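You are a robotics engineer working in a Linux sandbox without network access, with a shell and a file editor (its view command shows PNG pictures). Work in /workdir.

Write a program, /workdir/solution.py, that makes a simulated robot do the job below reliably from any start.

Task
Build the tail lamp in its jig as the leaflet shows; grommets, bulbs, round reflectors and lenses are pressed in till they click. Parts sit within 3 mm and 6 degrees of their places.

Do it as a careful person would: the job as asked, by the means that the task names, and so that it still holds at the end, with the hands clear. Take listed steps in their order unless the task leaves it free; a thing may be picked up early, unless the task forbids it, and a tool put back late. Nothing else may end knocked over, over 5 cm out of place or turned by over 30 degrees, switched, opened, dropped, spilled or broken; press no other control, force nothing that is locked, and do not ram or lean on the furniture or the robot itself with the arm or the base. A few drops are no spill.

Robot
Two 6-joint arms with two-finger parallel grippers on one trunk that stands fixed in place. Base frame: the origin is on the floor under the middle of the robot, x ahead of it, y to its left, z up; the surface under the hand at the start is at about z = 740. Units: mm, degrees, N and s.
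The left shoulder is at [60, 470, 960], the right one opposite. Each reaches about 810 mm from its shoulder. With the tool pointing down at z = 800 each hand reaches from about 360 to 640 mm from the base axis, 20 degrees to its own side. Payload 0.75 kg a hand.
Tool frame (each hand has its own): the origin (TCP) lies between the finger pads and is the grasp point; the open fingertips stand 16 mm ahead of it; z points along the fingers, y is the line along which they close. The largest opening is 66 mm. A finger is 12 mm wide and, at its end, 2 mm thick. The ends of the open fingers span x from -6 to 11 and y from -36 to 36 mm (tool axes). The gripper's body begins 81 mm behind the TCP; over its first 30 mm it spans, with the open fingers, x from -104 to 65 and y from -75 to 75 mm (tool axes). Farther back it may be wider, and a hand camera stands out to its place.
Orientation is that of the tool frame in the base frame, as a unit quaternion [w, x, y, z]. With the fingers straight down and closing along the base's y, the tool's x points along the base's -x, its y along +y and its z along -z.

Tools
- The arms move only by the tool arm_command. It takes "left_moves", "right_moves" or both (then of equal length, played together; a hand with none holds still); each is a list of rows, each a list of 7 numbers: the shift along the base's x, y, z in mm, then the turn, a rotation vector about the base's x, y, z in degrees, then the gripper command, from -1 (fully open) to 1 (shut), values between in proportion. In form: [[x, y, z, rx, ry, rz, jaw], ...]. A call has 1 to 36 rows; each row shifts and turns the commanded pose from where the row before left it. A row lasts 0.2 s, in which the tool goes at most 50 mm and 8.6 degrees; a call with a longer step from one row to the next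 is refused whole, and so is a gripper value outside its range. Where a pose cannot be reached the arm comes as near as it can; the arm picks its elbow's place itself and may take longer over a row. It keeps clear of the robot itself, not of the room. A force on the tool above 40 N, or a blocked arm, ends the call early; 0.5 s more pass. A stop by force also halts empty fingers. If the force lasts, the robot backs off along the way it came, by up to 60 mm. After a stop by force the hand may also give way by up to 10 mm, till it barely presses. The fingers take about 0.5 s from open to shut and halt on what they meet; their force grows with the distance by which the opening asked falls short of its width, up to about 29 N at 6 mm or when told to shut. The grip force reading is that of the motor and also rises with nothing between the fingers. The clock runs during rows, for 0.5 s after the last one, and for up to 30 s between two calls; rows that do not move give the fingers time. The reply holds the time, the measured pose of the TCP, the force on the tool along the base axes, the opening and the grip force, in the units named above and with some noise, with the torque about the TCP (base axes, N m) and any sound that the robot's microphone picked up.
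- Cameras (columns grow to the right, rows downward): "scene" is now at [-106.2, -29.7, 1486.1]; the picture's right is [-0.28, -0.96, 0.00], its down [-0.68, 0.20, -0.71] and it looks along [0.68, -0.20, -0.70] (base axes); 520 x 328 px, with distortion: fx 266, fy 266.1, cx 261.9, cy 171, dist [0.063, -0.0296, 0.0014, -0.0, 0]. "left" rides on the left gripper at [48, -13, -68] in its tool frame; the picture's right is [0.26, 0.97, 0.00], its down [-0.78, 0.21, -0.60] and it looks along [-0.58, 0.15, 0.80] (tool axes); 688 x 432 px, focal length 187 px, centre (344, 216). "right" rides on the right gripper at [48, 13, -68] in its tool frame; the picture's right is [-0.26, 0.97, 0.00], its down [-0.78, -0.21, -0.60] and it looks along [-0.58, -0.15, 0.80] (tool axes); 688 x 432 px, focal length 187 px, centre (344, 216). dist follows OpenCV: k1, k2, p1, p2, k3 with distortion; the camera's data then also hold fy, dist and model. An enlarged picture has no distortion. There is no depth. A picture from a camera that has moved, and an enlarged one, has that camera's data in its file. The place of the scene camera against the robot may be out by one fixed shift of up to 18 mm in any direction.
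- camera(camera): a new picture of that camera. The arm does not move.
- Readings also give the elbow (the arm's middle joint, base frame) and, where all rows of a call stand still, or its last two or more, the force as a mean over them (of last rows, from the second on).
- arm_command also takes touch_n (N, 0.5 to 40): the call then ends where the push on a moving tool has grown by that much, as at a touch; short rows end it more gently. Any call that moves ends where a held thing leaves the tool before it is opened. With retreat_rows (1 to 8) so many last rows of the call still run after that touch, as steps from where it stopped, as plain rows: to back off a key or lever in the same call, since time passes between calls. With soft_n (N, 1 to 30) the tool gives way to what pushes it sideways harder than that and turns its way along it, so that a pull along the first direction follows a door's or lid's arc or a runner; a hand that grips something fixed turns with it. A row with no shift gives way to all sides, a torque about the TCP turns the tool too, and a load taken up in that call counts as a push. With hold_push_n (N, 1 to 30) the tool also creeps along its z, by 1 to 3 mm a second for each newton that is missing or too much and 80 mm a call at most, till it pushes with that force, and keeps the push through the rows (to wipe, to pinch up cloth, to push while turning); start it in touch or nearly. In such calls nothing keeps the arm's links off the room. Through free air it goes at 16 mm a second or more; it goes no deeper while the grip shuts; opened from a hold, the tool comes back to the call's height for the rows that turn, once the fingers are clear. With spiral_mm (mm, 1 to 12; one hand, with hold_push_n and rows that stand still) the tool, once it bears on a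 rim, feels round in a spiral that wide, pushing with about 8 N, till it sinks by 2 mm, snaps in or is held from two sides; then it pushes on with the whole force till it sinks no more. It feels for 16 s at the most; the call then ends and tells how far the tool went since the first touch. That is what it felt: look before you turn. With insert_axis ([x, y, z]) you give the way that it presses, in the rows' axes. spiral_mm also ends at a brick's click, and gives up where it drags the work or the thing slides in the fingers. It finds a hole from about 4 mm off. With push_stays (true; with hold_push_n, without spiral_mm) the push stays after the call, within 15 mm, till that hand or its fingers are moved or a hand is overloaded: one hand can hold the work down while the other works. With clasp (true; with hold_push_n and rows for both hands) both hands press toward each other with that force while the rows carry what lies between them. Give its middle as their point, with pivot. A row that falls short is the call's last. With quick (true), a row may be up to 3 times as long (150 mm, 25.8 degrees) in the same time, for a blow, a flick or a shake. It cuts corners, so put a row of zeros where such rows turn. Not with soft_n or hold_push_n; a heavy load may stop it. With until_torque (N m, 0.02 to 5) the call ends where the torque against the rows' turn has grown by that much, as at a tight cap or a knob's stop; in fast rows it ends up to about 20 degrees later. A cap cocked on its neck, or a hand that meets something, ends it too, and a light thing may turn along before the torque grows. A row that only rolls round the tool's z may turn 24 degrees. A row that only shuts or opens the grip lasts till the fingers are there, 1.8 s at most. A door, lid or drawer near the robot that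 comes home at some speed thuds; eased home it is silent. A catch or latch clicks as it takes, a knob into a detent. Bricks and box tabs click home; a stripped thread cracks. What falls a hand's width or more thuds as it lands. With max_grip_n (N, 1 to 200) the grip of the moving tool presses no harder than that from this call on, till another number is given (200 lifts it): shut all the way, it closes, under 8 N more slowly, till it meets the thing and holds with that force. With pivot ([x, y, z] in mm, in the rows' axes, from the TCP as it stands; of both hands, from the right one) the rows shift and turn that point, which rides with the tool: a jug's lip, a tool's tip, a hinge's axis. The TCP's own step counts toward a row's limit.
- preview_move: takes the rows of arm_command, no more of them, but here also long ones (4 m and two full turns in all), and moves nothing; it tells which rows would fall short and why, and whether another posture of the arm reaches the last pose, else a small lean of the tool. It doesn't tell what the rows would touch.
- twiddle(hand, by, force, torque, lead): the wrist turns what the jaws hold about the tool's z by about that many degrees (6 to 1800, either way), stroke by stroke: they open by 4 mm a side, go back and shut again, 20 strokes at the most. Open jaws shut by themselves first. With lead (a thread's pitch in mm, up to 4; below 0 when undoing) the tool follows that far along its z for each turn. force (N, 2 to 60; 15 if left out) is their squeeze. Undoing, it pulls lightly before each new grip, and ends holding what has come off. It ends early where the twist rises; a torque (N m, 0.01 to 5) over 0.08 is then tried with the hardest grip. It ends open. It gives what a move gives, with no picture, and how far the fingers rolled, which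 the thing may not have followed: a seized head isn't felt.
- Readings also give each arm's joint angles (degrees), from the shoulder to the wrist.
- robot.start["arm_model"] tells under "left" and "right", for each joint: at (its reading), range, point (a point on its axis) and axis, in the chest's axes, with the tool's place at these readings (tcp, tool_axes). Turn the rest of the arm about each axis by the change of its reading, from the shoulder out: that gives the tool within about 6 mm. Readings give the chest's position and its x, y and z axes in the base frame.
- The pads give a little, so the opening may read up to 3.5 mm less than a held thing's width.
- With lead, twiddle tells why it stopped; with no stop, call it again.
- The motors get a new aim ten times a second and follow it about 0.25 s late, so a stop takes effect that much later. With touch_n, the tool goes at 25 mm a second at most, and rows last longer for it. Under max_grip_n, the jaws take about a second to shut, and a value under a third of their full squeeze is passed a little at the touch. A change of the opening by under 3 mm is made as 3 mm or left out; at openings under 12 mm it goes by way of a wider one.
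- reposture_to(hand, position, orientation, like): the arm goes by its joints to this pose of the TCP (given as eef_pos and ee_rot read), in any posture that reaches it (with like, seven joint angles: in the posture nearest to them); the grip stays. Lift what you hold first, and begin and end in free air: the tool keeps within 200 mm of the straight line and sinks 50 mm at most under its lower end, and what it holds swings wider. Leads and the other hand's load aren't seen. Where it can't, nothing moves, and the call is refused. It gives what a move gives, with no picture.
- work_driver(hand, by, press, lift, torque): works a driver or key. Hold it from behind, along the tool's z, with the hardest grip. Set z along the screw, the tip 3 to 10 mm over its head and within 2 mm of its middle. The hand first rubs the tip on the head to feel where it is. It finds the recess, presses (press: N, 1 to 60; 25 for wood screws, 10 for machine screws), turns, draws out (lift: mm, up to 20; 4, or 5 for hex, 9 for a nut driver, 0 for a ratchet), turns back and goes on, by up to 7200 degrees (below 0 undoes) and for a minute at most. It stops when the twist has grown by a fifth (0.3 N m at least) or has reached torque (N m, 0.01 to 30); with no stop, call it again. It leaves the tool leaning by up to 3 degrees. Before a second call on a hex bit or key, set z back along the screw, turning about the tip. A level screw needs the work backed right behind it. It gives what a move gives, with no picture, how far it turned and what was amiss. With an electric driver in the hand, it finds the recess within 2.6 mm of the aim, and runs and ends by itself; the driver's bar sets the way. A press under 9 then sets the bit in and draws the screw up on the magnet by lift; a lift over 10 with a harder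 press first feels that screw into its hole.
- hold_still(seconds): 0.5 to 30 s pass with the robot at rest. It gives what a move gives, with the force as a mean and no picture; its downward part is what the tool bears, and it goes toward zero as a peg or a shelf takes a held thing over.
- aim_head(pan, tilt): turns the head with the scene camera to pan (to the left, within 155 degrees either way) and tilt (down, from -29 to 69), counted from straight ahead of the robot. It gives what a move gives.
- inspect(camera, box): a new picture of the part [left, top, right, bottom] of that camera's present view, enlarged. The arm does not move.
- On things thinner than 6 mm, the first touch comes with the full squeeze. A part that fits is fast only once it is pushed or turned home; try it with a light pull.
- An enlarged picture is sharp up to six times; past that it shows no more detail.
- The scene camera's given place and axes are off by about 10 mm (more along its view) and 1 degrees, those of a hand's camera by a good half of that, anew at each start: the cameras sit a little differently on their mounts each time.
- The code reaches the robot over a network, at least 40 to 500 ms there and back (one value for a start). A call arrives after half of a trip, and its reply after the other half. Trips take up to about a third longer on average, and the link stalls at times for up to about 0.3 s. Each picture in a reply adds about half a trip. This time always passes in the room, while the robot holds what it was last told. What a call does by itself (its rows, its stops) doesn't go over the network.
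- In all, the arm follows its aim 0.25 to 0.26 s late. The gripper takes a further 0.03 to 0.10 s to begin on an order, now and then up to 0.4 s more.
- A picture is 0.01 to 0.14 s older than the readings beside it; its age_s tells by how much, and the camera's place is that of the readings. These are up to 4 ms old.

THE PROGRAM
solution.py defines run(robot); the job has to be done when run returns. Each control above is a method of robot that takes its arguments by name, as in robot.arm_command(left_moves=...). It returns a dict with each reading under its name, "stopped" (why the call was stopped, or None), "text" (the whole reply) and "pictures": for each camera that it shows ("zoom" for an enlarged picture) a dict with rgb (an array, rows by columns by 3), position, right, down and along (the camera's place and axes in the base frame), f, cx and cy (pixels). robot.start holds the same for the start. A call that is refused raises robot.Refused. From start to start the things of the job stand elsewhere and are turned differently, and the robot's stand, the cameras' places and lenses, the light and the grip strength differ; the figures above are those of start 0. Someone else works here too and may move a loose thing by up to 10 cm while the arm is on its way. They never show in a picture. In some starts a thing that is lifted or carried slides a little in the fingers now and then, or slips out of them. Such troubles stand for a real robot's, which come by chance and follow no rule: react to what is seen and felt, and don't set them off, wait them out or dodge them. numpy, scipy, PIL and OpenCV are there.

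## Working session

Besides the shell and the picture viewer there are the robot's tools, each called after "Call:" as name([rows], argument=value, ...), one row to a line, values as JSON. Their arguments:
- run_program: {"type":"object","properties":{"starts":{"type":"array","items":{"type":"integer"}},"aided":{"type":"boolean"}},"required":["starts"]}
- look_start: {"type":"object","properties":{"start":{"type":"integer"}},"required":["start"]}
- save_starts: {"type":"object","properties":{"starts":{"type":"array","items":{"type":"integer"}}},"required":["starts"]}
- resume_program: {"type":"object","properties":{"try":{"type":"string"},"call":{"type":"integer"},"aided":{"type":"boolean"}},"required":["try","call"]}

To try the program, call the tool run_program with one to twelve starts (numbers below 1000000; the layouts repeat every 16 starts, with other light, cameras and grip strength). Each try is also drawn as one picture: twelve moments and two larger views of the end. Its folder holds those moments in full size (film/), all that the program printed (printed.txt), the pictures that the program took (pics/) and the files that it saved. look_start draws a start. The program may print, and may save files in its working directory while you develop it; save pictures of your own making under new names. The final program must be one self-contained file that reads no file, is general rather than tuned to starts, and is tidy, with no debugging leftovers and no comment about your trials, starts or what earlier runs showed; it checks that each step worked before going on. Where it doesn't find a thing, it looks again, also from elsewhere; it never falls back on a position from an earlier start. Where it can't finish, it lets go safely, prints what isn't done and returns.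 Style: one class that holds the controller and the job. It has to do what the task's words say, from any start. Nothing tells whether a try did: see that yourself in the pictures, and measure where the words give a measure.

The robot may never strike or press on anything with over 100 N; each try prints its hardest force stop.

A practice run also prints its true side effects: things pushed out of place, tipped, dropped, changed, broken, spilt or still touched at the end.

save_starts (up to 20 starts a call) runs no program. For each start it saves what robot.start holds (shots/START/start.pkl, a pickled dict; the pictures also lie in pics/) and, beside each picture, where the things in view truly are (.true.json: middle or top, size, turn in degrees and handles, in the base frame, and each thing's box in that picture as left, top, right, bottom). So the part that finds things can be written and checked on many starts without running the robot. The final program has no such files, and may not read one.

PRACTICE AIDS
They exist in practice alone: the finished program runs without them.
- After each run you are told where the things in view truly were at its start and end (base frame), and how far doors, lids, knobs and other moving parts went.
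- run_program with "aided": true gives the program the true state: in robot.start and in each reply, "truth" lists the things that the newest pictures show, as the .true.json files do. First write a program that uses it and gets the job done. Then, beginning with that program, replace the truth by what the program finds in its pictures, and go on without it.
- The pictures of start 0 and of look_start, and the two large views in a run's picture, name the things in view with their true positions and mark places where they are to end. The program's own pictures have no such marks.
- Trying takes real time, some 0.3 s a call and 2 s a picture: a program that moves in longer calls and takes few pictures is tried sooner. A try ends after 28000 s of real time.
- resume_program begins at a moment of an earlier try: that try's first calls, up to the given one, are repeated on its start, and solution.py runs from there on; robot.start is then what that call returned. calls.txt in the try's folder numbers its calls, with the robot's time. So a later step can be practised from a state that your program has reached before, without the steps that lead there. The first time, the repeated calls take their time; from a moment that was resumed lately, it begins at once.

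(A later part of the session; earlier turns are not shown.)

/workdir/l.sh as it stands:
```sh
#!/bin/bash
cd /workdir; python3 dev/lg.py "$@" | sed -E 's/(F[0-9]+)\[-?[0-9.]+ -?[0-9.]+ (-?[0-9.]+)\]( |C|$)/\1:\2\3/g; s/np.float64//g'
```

View /workdir/v/a.png

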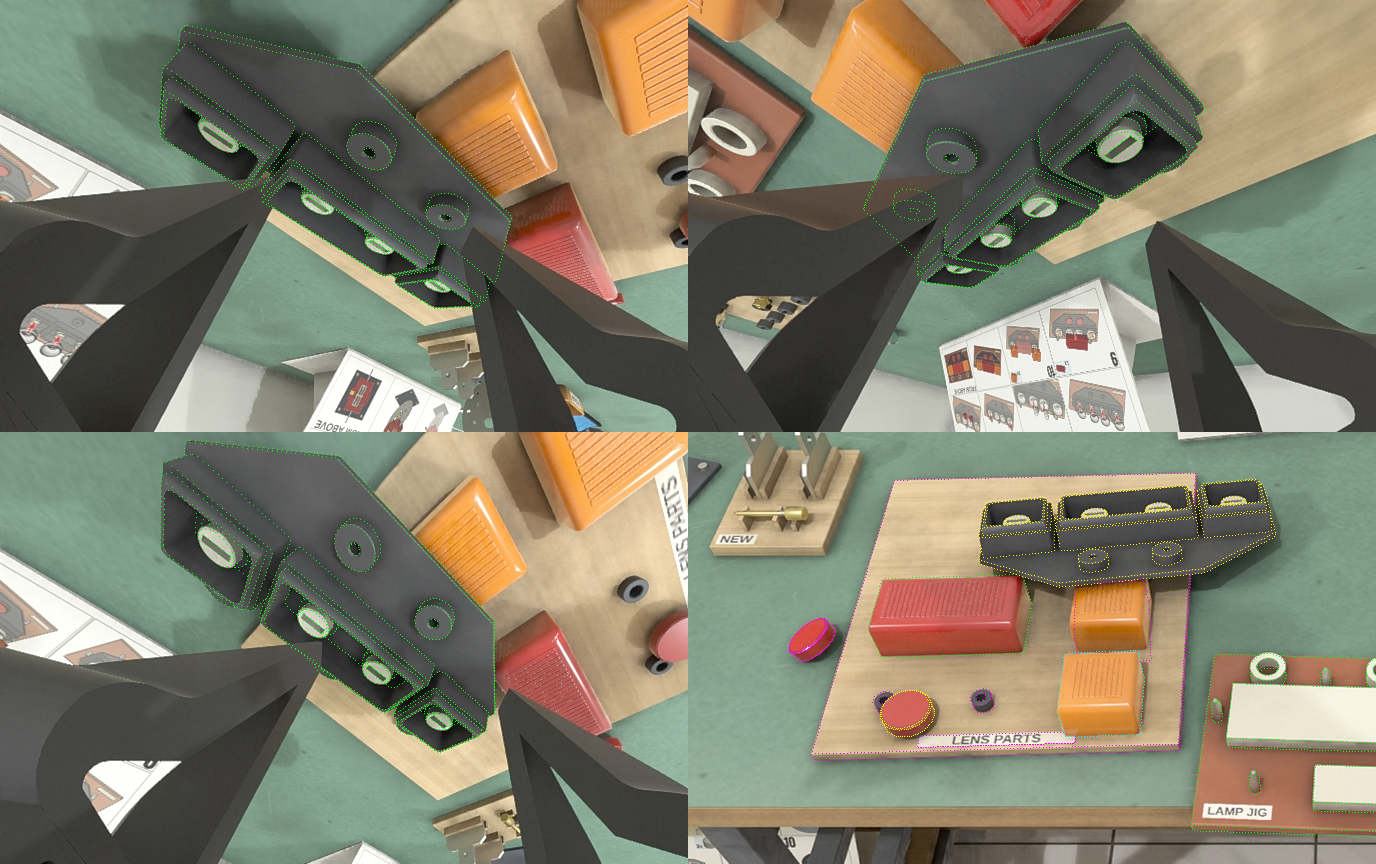

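```bash
cd /workdir && wc -l src/* && cat mk.sh all.sh t.sh s.sh v.sh
```

```text
   143 src/a_geo.py
   250 src/b_shapes.py
   281 src/c_vis.py
   495 src/d_class.py
   123 src/e_move.py
   178 src/f_plan.py
   492 src/g_job.py
  1962 total
#!/bin/bash
cd /workdir; if [ -n "$1" ]; then cat src/*.py dev/harness.py "$@" > solution.py; else cat src/*.py > solution.py; fi; python3 -m py_compile solution.py; wc -l solution.py
#!/bin/bash
cd /workdir; python3 $1 0 1 2 3 4 5 6 7 > /tmp/a.txt 2>&1 & python3 $1 8 9 10 11 12 13 14 15 > /tmp/b.txt 2>&1; wait; cat /tmp/a.txt /tmp/b.txt | sed -E 's/ +/ /g; s/\[ /[/g; s/\.? ?\]/]/g; s/\. / /g'
#!/bin/bash
# t.sh RUN: tries per part
cd /workdir; for d in runs/$1_*; do echo -n "${d#runs/}: "; awk '/^TAKE/{t++} /^PRESS/{p++} /^SETBACK/{printf "!%s ",$2} /^DONE/{for(i=2;$i!="tries";i++); n=substr($2,1,1) (i>3?substr($3,1,1):""); printf "%s%s%s%s ", n,($(i+1)>1?$(i+1):""),(t>1?"/t" t:""),(p?"/p" p:""); t=p=0} /^END/{printf "%s",$0}' $d/dbg.txt; echo; done
#!/bin/bash
# s.sh RUN START [from to]: short log
cd /workdir; ./l.sh "$@" | sed -E 's/rec [0-9]+ [a-z ]+ sc ([0-9.]+) m ([0-9.-]+) /r\1\/\2 /g; s/the force on the tool passed its limit//; s/\(the readings are.*//; s/ F1[5-9]:7[0-9.]+//g; s/; the commanded pose.*one//; s/ stop None//; s/ survey [0-9]+ missing \[\]//' | grep -v '^@[0-9]*$'
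#!/bin/bash
# verbose log without the wide duplicates
cd /workdir; ./s.sh $1 $2 $3 $4 v | sed -E 's/see ([0-9]+) ([a-z ]+) sc ([0-9.]+) (\[[^]]*\]) see \1 \2 sc ([0-9.]+) (\[[^]]*\])/<\1 \2 \3\4 W\5>/g'
```

```bash
cd /workdir && cat src/a_geo* src/b_shapes*
```

```text
"""Builds the tail lamp in its jig.

Things are found by colour in the head camera's view and located by fitting their outlines. One Kalman filter
holds their poses together with the errors of the arms and cameras. A planner picks the hand, the grasp and any
regrasp; every grasp and every fit is checked by feel and by sight. Units are mm, degrees, N and s.
"""
from contextlib import suppress
from types import SimpleNamespace as Record

import cv2
import numpy as np
from numpy.linalg import inv, norm
from scipy.spatial.transform import Rotation

# ---------------------------------------------------------------- geometry


def rot(vector):
    return cv2.Rodrigues(np.radians(np.asarray(vector, float)))[0]


def rotvec(R):
    return Rotation.from_matrix(R[..., :3, :3]).as_rotvec(degrees=True)


def pose(position=(0, 0, 0), R=np.eye(3)):
    T = np.eye(4)
    T[:3, :3], T[:3, 3] = R, position
    return T


def shift(x=0, y=0, z=0):
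    return pose((x, y, z))


def turn(x=0, y=0, z=0):
    return pose(R=rot((x, y, z)))


def unit(v):
    return v / np.maximum(norm(v, axis=-1, keepdims=True), 1e-9)


def apply(T, points):
    return np.asarray(points, float) @ T[:3, :3].T + T[:3, 3]


def nudge(T, step):
    return T @ pose(step[:3], rot(step[3:]))


def gap(A, B):
    """The step that nudges pose A onto pose B."""
    D = inv(A) @ B
    return np.r_[D[:3, 3], rotvec(D)]


def adjoint(T):
    """Turns a small step in the axes of T into the same step in the outer axes."""
    A = np.zeros((6, 6))
    A[:3, :3] = A[3:, 3:] = T[:3, :3]
    A[:3, 3:] = np.radians(np.cross(T[:3, 3], T[:3, :3].T).T)
    return A


def lean(T):
    return np.degrees(np.arccos(np.clip(T[..., 2, 2], -1, 1)))


def bearing(v):
    return np.degrees(np.arctan2(v[..., 1], v[..., 0]))


# ---------------------------------------------------------------- the robot

HANDS = 'left', 'right'
SHOULDER = {'left': np.array([60, 470, 960.]), 'right': np.array([60, -470, 960.])}
MOUNT = {'left': pose([48, -13, -68], rot([-31.16, -23.92, 72.4])),
         'right': pose([48, 13, -68], rot([-25.7, -33.45, 100.85]))}
JOINT_AXES = 2, 1, 1, 2, 1, 2
LINKS = (0, 0, 0), (60, 0, 300), (0, 0, 300), (0, 0, 0), (0, 0, 0), (0, 0, 199.8)
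STIFFNESS = np.array([0.75, 4.63, 3.96, 0.18, 0.65, 0.18])  # N m per degree
PINCH = np.array([4, 0, 12.])  # where the finger pads bear, in the tool frame
HULL = np.array([(x, side * y, z) for x, y, z in ((-26, 75, -81), (28, 75, -81), (67, 25, -78), (-105, 22, -96))
                 for side in (-1, 1)] + [(0, 0, -200)])  # the corners of the hand, and the wrist
HULL_ROOM = np.array([15] * 8 + [65])
BENCH = 740
UP = np.array([0, 0, 1.])


def chain(hand, joints):
    """The tool pose, and the step of the tool (in its own axes) for one degree of each joint."""
    T, screws = pose(SHOULDER[hand]), []
    for axis, angle, link in zip(JOINT_AXES, joints, LINKS):
        screws.append(adjoint(T)[:, 3 + axis])
        T = T @ turn(*np.eye(3)[axis] * angle) @ pose(link)
    return T, adjoint(inv(T)) @ np.transpose(screws)


def forward(hand, joints):
    T = pose(SHOULDER[hand])
    for axis, angle, link in zip(JOINT_AXES, joints, LINKS):
        T = T @ turn(*np.eye(3)[axis] * angle) @ pose(link)
    return T


def inverse(hand, T):
    """Joint angles for one or many tool poses; out of reach the elbow comes out straight."""
    wrist = T[..., :3, 3] - LINKS[5][2] * T[..., :3, 2] - SHOULDER[hand]
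    upper, fore, span = norm(LINKS[1]), LINKS[2][2], norm(wrist, axis=-1)
    crook = np.arctan2(LINKS[1][0], LINKS[1][2])
    waist = np.arctan2(wrist[..., 1], wrist[..., 0])
    elbow = np.arccos(np.clip((span ** 2 - upper ** 2 - fore ** 2) / (2 * upper * fore), -1, 1)) + crook
    shoulder = (np.arccos(wrist[..., 2] / span) - crook
                - np.arccos(np.clip((span ** 2 + upper ** 2 - fore ** 2) / (2 * upper * span), -1, 1)))
    M = Rotation.from_euler('ZY', np.stack([waist, shoulder + elbow], -1)).inv().as_matrix() @ T[..., :3, :3]
    return np.degrees(np.stack([waist, shoulder, elbow, np.arctan2(M[..., 1, 2], M[..., 0, 2]),
                                np.arccos(M[..., 2, 2].clip(-1, 1)), np.arctan2(M[..., 2, 1], -M[..., 2, 0])], -1))


def strain(hand, T, wall):
    """How awkward tool poses are for an arm: about 0 when easy, infinite beyond its range, the trunk or the wall."""
    q = inverse(hand, T)
    room = np.concatenate([np.minimum(q - [-120, -60, 30, -125, 14, -165], [120, 68, 165, 125, 118, 165] - q),
                           leeway(T, wall)], -1)
    cost = np.maximum(1 - room / [1, 7, 25, 80, 20, 30, 15, 25], 0) ** 2 @ [1, 4, 2, 1, 1, 1, 1, 1]
    return np.where((room > 0).all(-1), cost, np.inf)


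def leeway(T, wall):
    """How much nearer the hand and wrist may come to the robot's trunk and to the wall on its right."""
    P = HULL @ np.swapaxes(T[..., :3, :3], -1, -2) + T[..., None, :3, 3]
    trunk = (P[..., 0] + (P[..., 2] - 920).clip(0)).min(-1) - 183
    return np.stack([trunk, (P[..., 1] - HULL_ROOM).min(-1) - wall], -1)


def torques(hand, joints, force, point=PINCH):
    """Joint torques (N m) that put a force (base axes) on a point of the tool."""
    T, J = chain(hand, joints)
    f = np.asarray(force, float) @ T[:3, :3]
    return (np.degrees(f @ J[:3]) + np.cross(point, f) @ J[3:]) / 1000


# ---------------------------------------------------------------- shapes


def loft(colour, rings):
    """A solid skinned over rings of points."""
    V = np.asarray(rings, float)
    W = np.roll(V, -1, 1)
    quads = np.stack([V[:-1], W[:-1], W[1:], V[1:]], 2).reshape(-1, 4, 3)
    areas = np.cross(quads[:, 2] - quads[:, 0], quads[:, 3] - quads[:, 1]) / 2
    normals = unit(areas)
    face = np.arange(len(quads)).reshape(len(V) - 1, -1)
    first = 0 if np.allclose(V[0], V[-1]) else 1
    ends = np.concatenate([np.stack([V, W], 2)[first:-1].reshape(-1, 2, 3),
                           np.stack([V[:-1], V[1:]], 2).reshape(-1, 2, 3)])
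    sides = np.concatenate([np.stack([face, np.roll(face, 1, 0)], 2)[first:].reshape(-1, 2),
                            np.stack([face, np.roll(face, 1, 1)], 2).reshape(-1, 2)])
    centre = (V.min((0, 1)) + V.max((0, 1))) / 2
    return Record(colour=colour, rings=V, points=V.reshape(-1, 3), quads=quads, areas=areas, normals=normals,
                  ends=ends, sides=sides, sharp=(normals[sides[:, 0]] * normals[sides[:, 1]]).sum(1) < 0.8,
                  centre=centre, radius=norm(V - centre, axis=2).max())


def lathe(colour, profile, x=0, y=0, facets=32):
    a = np.arange(facets) * 2 * np.pi / facets
    circle = np.c_[np.cos(a), np.sin(a), 0 * a] * (1 + 3.3 / facets ** 2)
    return loft(colour, [circle * r + (x, y, z) for r, z in profile])


def tube(colour, inner, outer, low, high, x=0, y=0):
    return lathe(colour, [(inner, low), (outer, low), (outer, high), (inner, high), (inner, low)], x, y, 24)


def plate(colour, outline, low, high):
    edge = np.asarray(outline, float)
    hub = edge * 0 + edge.mean(0)
    return loft(colour, [np.c_[ring, np.full(len(edge), z)]
                         for ring, z in ((hub, low), (edge, low), (edge, high), (hub, high))])


def block(colour, a, b, low, high, x=0, y=0):
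    return plate(colour, [(x + a, y + b), (x - a, y + b), (x - a, y - b), (x + a, y - b)], low, high)


def rounded(colour, profile, x=0):
    """A solid of rounded rectangles, each given as half length, half width, corner radius and height."""
    a = np.radians([k * 90 + t for k in range(4) for t in (0, 30, 60, 90)])
    sx, sy = np.repeat([1, -1, -1, 1], 4), np.repeat([1, 1, -1, -1], 4)
    return loft(colour, [np.c_[x + sx * (long - r) + r * np.cos(a), sy * (wide - r) + r * np.sin(a), np.full(16, z)]
                         for long, wide, r, z in profile])


def finger_shape(opening):
    rings = np.array([[(27, 24, -62), (-29, 24, -62), (-29, 7.7, -62), (27, 7.7, -62)],
                      [(18.04, 21.94, -30), (-17.4, 21.94, -30), (-17.4, 4.51, -30), (18.04, 4.51, -30)],
                      [(8.93, 1.66, 16), (-1.03, 1.66, 15.6), (-1.03, -0.07, 15.6), (8.93, -0.07, 16)],
                      [(4, 0.8, 15.8)] * 4]) + (0, opening / 2, 0)
    return [loft('dark', (rings[rows] * (1, side, 1))[:, ::side])
            for rows in (slice(1, 4), slice(0, 2)) for side in (1, -1)]


def jig_shape():
    pin = [(0, 10), (3.9, 10), (3.9, 26), (1.6, 32), (0, 32)]
    return ([block('brown', 137.5, 80.6, 2, 10, 0, -11), block('white', 118, 26.2, 10, 22, 0, 4),
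             block('white', 50, 16.1, 10, 22, 0, -60)]
            + [tube('white', 8.5, 14, 10, 21.7, x, 48) for x in (-92, 0, 92)]
            + [lathe(None, pin, side * x, y, 12)
               for side in (-1, 1) for x, y in ((46, 38.4), (128.4, 5), (93.9, -59.6))])


def housing_shape():
    solids = [plate('dark', [(124, 34), (-124, 34), (-124, -30), (-58, -82), (58, -82), (124, -30)], 0, 4)]
    ear = (7.7, 0.4), (14, 0.4), (14, 5.4), (13.5, 6), (8.7, 6), (7.7, 5), (7.7, 0.4)
    solids += [lathe('dark', ear, x, 48, 24) for x in (-92, 0, 92)]
    solids += [tube('dark', 3, 12, 4, 12.2, x, -58) for x in (-30, 30)]
    for x in (-92, -27, 27, 92):
        solids += [tube('dark', 0, 14, 4, 14, x), lathe(None, [(0, 14), (11, 14), (11, 21.2), (10.2, 22), (0, 22)], x),
                   block(None, 8.2, 2.7, 22, 22.01, x)]
    wall = (5.9, 5.7, 4), (0, 3, 4), (0, 3, 23), (3.3, 1, 23), (3.3, 1, 28), (4.3, 1, 30), (5.9, 5.7, 30), (5.9, 5.7, 4)
    return solids + [rounded('dark', [(half - inset, 28.05 - inset, r, z) for inset, r, z in wall], x)
                     for x, half in ((-92, 29.05), (0, 58.05), (92, 29.05))]


def lens_shape(colour, half):
    profile = (3, 33.5), (3, 0), (0, 0), (0, 32), (0.5, 34.3), (1.8, 35.9), (3.5, 36.5)
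    sides = [(half - inset, 28 - inset, 2, z) for inset, z in profile]
    return [rounded(colour, [(0, 0, 0, 33.5), *sides, (0, 0, 0, 36.5)])]


def bulb_shape(colour):
    glass = (0, 14), (8.9, 14), (10, 17.7), (10, 34.9), (8, 39.7), (6, 41), (3, 42), (0, 42)
    return [lathe(colour, glass), tube(None, 0, 8.9, 11.7, 14), block(None, 8, 2.1, 0, 11.7)]


def tray_shape():
    return [block('wood', 154.2, 139.6, 0, 9), block('white', 5.3, 60, 9, 9.1, -145.5)]


def bulb_tray_shape():
    solids = tray_shape()
    for y in (-108, -36, 36, 108):
        solids += [tube('wood', 0, 9.6, 9, 12.5, 104, y), tube('dark', 0, 10.8, 9, 21.2, 30, y),
                   block(None, 2.3, 8, 21.2, 21.21, 30, y)]
    for y in (-80, 0, 80):
        solids += [tube('dark', 8, 12, 9, 16, -39, y), tube('dark', 4.5, 8.7, 9, 23, -106.5, y)]
    return solids


def kind(shape, symmetry=1, rests=(0,)):
    """symmetry: the number of like turns about z, 0 for a round thing; rests: the tilts at which it lies still."""
    points = np.concatenate([solid.points for solid in shape])
    centre = (points.min(0) + points.max(0)) / 2
    return Record(shape=shape, colour=shape[0].colour, symmetry=symmetry, points=points, centre=centre,
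                  height=points[:, 2].max(), radius=norm(points - centre, axis=1).max(), rests=np.array(rests))


KINDS = {
    'jig': kind(jig_shape()),
    'bulb tray': kind(bulb_tray_shape()),
    'lens tray': kind(tray_shape() + [tube('dark', 3.5, 8, 9, 20, -112, y) for y in (15, 90.5)]),
    'housing': kind(housing_shape()),
    'grommet': kind([lathe('dark', [(4.45, 0), (6, 0), (7.6, 1.2), (7.6, 8), (11, 8), (11, 14.7), (9.8, 16),
                                    (5.25, 16), (4.45, 15.2), (4.45, 0)])], 0, (0, 65, 90, 180)),
    'collar': kind([lathe('brass', [(3, 0), (3.2, 0), (4.25, 1.1), (4.25, 14), (9, 14), (9, 16), (6.5, 16),
                                    (6.5, 23.2), (6, 24), (3, 24), (3, 0)])], 0, (0, 71, 107, 180)),
    'bowl': kind([lathe('chrome', [(11.4, 0), (14, 0), (14, 7), (18.85, 11), (20.9, 16), (21, 20), (21, 26), (19.4, 26),
                                   (19.4, 16.5), (17.5, 12), (11.4, 5.4), (11.4, 0)], facets=40)], 0, (0, 21, 66, 180)),
    'white bulb': kind(bulb_shape('white'), 2, (0, 90)),
    'amber bulb': kind(bulb_shape('amber'), 2, (0, 90)),
    'reflector': kind([lathe('red', [(0, 8), (19, 8), (19, 17), (18, 18), (0, 18)], facets=40),
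                       lathe('dark', [(0, 0), (1.7, 0), (2.9, 2.5), (2.9, 8), (0, 8)], facets=16)], 0, (0, 25, 90, 180)),
    'red lens': kind(lens_shape('red', 58), 2, (0, 90, 180)),
    'amber lens': kind(lens_shape('amber', 29), 2, (0, 90, 180)),
}


# The steps of the leaflet after the housing: each part with its place in the housing's frame.
SEATS = ([('grommet', shift(x, 48, -1)) for x in (-92, 0, 92)]
         + [('collar', shift(x, 48, 1)) for x in (-92, 0, 92)]
         + [('bowl', shift(x, 0, 14)) for x in (-92, -27, 27, 92)]
         + [('white bulb', shift(x, 0, 11)) for x in (-27, 27)]
         + [('amber bulb', shift(x, 0, 11)) for x in (-92, 92)]
         + [('reflector', shift(x, -58, 4.2)) for x in (-30, 30)]
         + [('red lens', shift(0, 0, 22))]
         + [('amber lens', shift(x, 0, 22)) for x in (-92, 92)])
NEST = shift(0, 0, 22)  # the housing in the jig's frame
SLOTS = [shift(30, y, 10.7) @ turn(z=90) for y in (-108, -36, 36, 108)]  # a bulb in each holder of its tray
RINGS = [(-39, y, 12.5) for y in (-80, 0, 80)]  # the middle of each holder for a grommet
FIXTURES = 'jig', 'bulb tray', 'lens tray'


def attitudes(model):
    """The ways in which a thing may lie, in two lists: the usual and the rest."""
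    if model.radius > 40:
        yaws, spins = (range(0, 360 // model.symmetry, step) for step in (10, 45))
        usual, tilts = [turn(z=a) for a in yaws], (20, 45, 70, 90, 160) if 180 in model.rests else (12, 26)
        rest = [turn(z=a) @ turn(x=180) for a in yaws] * (180 in model.rests)
    else:
        spins, tilts = ((0, 60, 120), (30, 60, 90)) if model.symmetry else ([0], (25, 47, 68, 90, 108, 145))
        usual, rest = [turn(z=a) for a in spins] + [turn(x=180)] * (180 in model.rests), []
    return usual, rest + [turn(z=a) @ turn(x=tilt) @ turn(z=spin)
                          for tilt in tilts for a in range(0, 360, 20) for spin in spins]


def likelihood(model, W):
    """A bonus for standing upright, and a penalty for a tilt at which the thing could not lie by itself."""
    return 0.05 * (lean(W) < 8) - 0.012 * np.clip(abs(lean(W) - model.rests).min() - 5, 0, 15)


def handling(holds, low, entry=0, push=0, tips=0, clicks=False, stops=(0,)):
    """How a part is handled.

    holds: its width between the fingers, or for each place where it can be gripped x, y, azimuth and width;
    low: the height down to which the fingers reach; entry: how far above its place it meets the lead-in; push: the
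    hardest push on it while it is gripped; tips: the opening at which the fingertips can press on its top;
    clicks: whether it snaps in; stops: the tilts at which it may be put down.
    """
    holds = [(0, 0, 0, holds)] if np.isscalar(holds) else holds
    return Record(holds=holds, low=low, entry=entry, push=push, tips=tips, clicks=clicks, stops=stops)


JIG_HOLDS = ([(x, 4, a, 52) for x in (-66, -60, -22, 22, 60, 66) for a in (0, 180)]
             + [(x, -60, a, 32) for x in (-36, 0, 36) for a in (0, 180)])
HOUSING_HOLDS = ([(x, 0, a, 56) for x in (0, -28, 28) for a in (0, 180)]
                 + [(x, -4, a, 16.7) for x in (-60.5, 60.5) for a in (90, 270)])
BULB_HOLDS = [(0, 0, a, 20) for a in range(0, 180, 10)]
RED_HOLDS = [(x, 0, 0, 56) for x in (0, -25, 25)]
AMBER_HOLDS = [(x, 0, 0, 56) for x in (0, -14, 14)] + [(0, 0, 90, 58)]
HANDLING = {
    'jig': handling(JIG_HOLDS, 12.5),
    'housing': handling(HOUSING_HOLDS, 14, entry=10, push=10),
    'grommet': handling(22, 10, entry=6.5, push=8, tips=13, clicks=True, stops=(0, 65, 90)),
    'collar': handling(13, 18.5, entry=14, push=14, tips=7, stops=(0, 71, 107)),
    'bowl': handling(42, 18.5, entry=8, push=10, stops=(0, 66)),
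    'white bulb': handling(BULB_HOLDS, 27.5, entry=11, push=22, tips=4, clicks=True, stops=(0, 90)),
    'amber bulb': handling(BULB_HOLDS, 27.5, entry=11, push=22, tips=4, clicks=True, stops=(0, 90)),
    'reflector': handling(38, 10, entry=8, push=22, tips=13, clicks=True, stops=(25, 90)),
    'red lens': handling(RED_HOLDS, 20, entry=7, push=10, tips=24, clicks=True, stops=(0, 90)),
    'amber lens': handling(AMBER_HOLDS, 20, entry=7, push=10, tips=24, clicks=True, stops=(0, 90)),
}


def likenesses(model):
    """The turns that leave a thing looking the same."""
    return np.array([turn(z=a) for a in range(0, 360, 360 // (model.symmetry or 36))])


def grasps(name):
    """Tool poses in a part's frame: at each of its holds, and tilted about the line on which the fingers close."""
    model, how, options = KINDS[name], HANDLING[name], []
    for x, y, azimuth, width in how.holds:
        for tilt in np.arange(-60, 61, 7.5) if model.radius > 100 else np.arange(-180, 180, 7.5):
            ahead = abs(rot([0, tilt, 0])[2]) @ (5, 0, 4)  # how far the fingertips reach beyond the pads' middle
            height = (min(how.low + ahead, max(how.low + 5.3, model.height - 1)) if abs(tilt) < 70 else
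                      min(how.low + 3, model.height - 2 - ahead) if abs(tilt) > 120 else how.low + 3)
            T = shift(x, y, height) @ turn(z=azimuth) @ turn(y=180 - tilt) @ pose(-PINCH)
            options.append((T, width, tilt, azimuth, 2 * abs(x) / model.radius))
    poses, widths, tilts, azimuths, levers = map(np.array, zip(*options))
    return Record(poses=likenesses(model)[:, None] @ poses, widths=widths, tilts=tilts, azimuths=azimuths, levers=levers)


def squashed(model, across, width):
    """A rubber ring that is squeezed to that width along a direction in its frame."""
    ring, across = model.shape[0], unit(across * (1, 1, 0))
    give, along = 1 - min(width / np.ptp(ring.points[:, 0]), 1), np.cross(across, UP)
    stretch = np.eye(3) - give * np.outer(across, across) + 0.15 * give * np.outer(along, along)
    return kind([loft(ring.colour, ring.rings @ stretch)], 0, model.rests)


def footprint(points):
    """A grid over the bottom of the box round some points."""
    (x0, y0, z), (x1, y1, _) = points.min(0), points.max(0)
    return np.array([(x, y, z) for x in np.linspace(x0, x1, 2 + int(x1 - x0) // 12)
                     for y in np.linspace(y0, y1, 2 + int(y1 - y0) // 12)])


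def hand_points(opening):
    """Points on the fingers, and on the gripper's body and cameras, in the tool frame."""
    fingers = []
    for z in (*range(16, -15, -3), -19, -24, -30, -40, -50, -62):
        left, right, inner, outer = (np.interp(z, [-62, -30, 16], edge) for edge in
                                     ((-29, -17.4, -1), (27, 18, 9), (7.7, 4.5, 0), (24, 22, 1.7)))
        ring = [(x, y) for x in np.linspace(left, right, 3 if z > 0 else 5) for y in (inner, outer)]
        ring += [(x, (inner + outer) / 2) for x in (left, right) if z < 8]
        fingers += [(x, side * (opening / 2 + y), z) for x, y in ring for side in (-1, 1)]
    ribs = ([(x, 75, -81) for x in (-26, -12, 1, 14, 28)] + [(x, 22, -96) for x in range(-105, -39, 13)]
            + [(-110, 22, -108), (-115, 22, -121), (42, 25, -65), (58, 25, -65), (67, 25, -78), (67, 25, -95)])
    body = [(x, y, z) for x, half, z in ribs for y in np.linspace(-half, half, 2 + half // 7)]
    return np.array(fingers), np.array(body)
```

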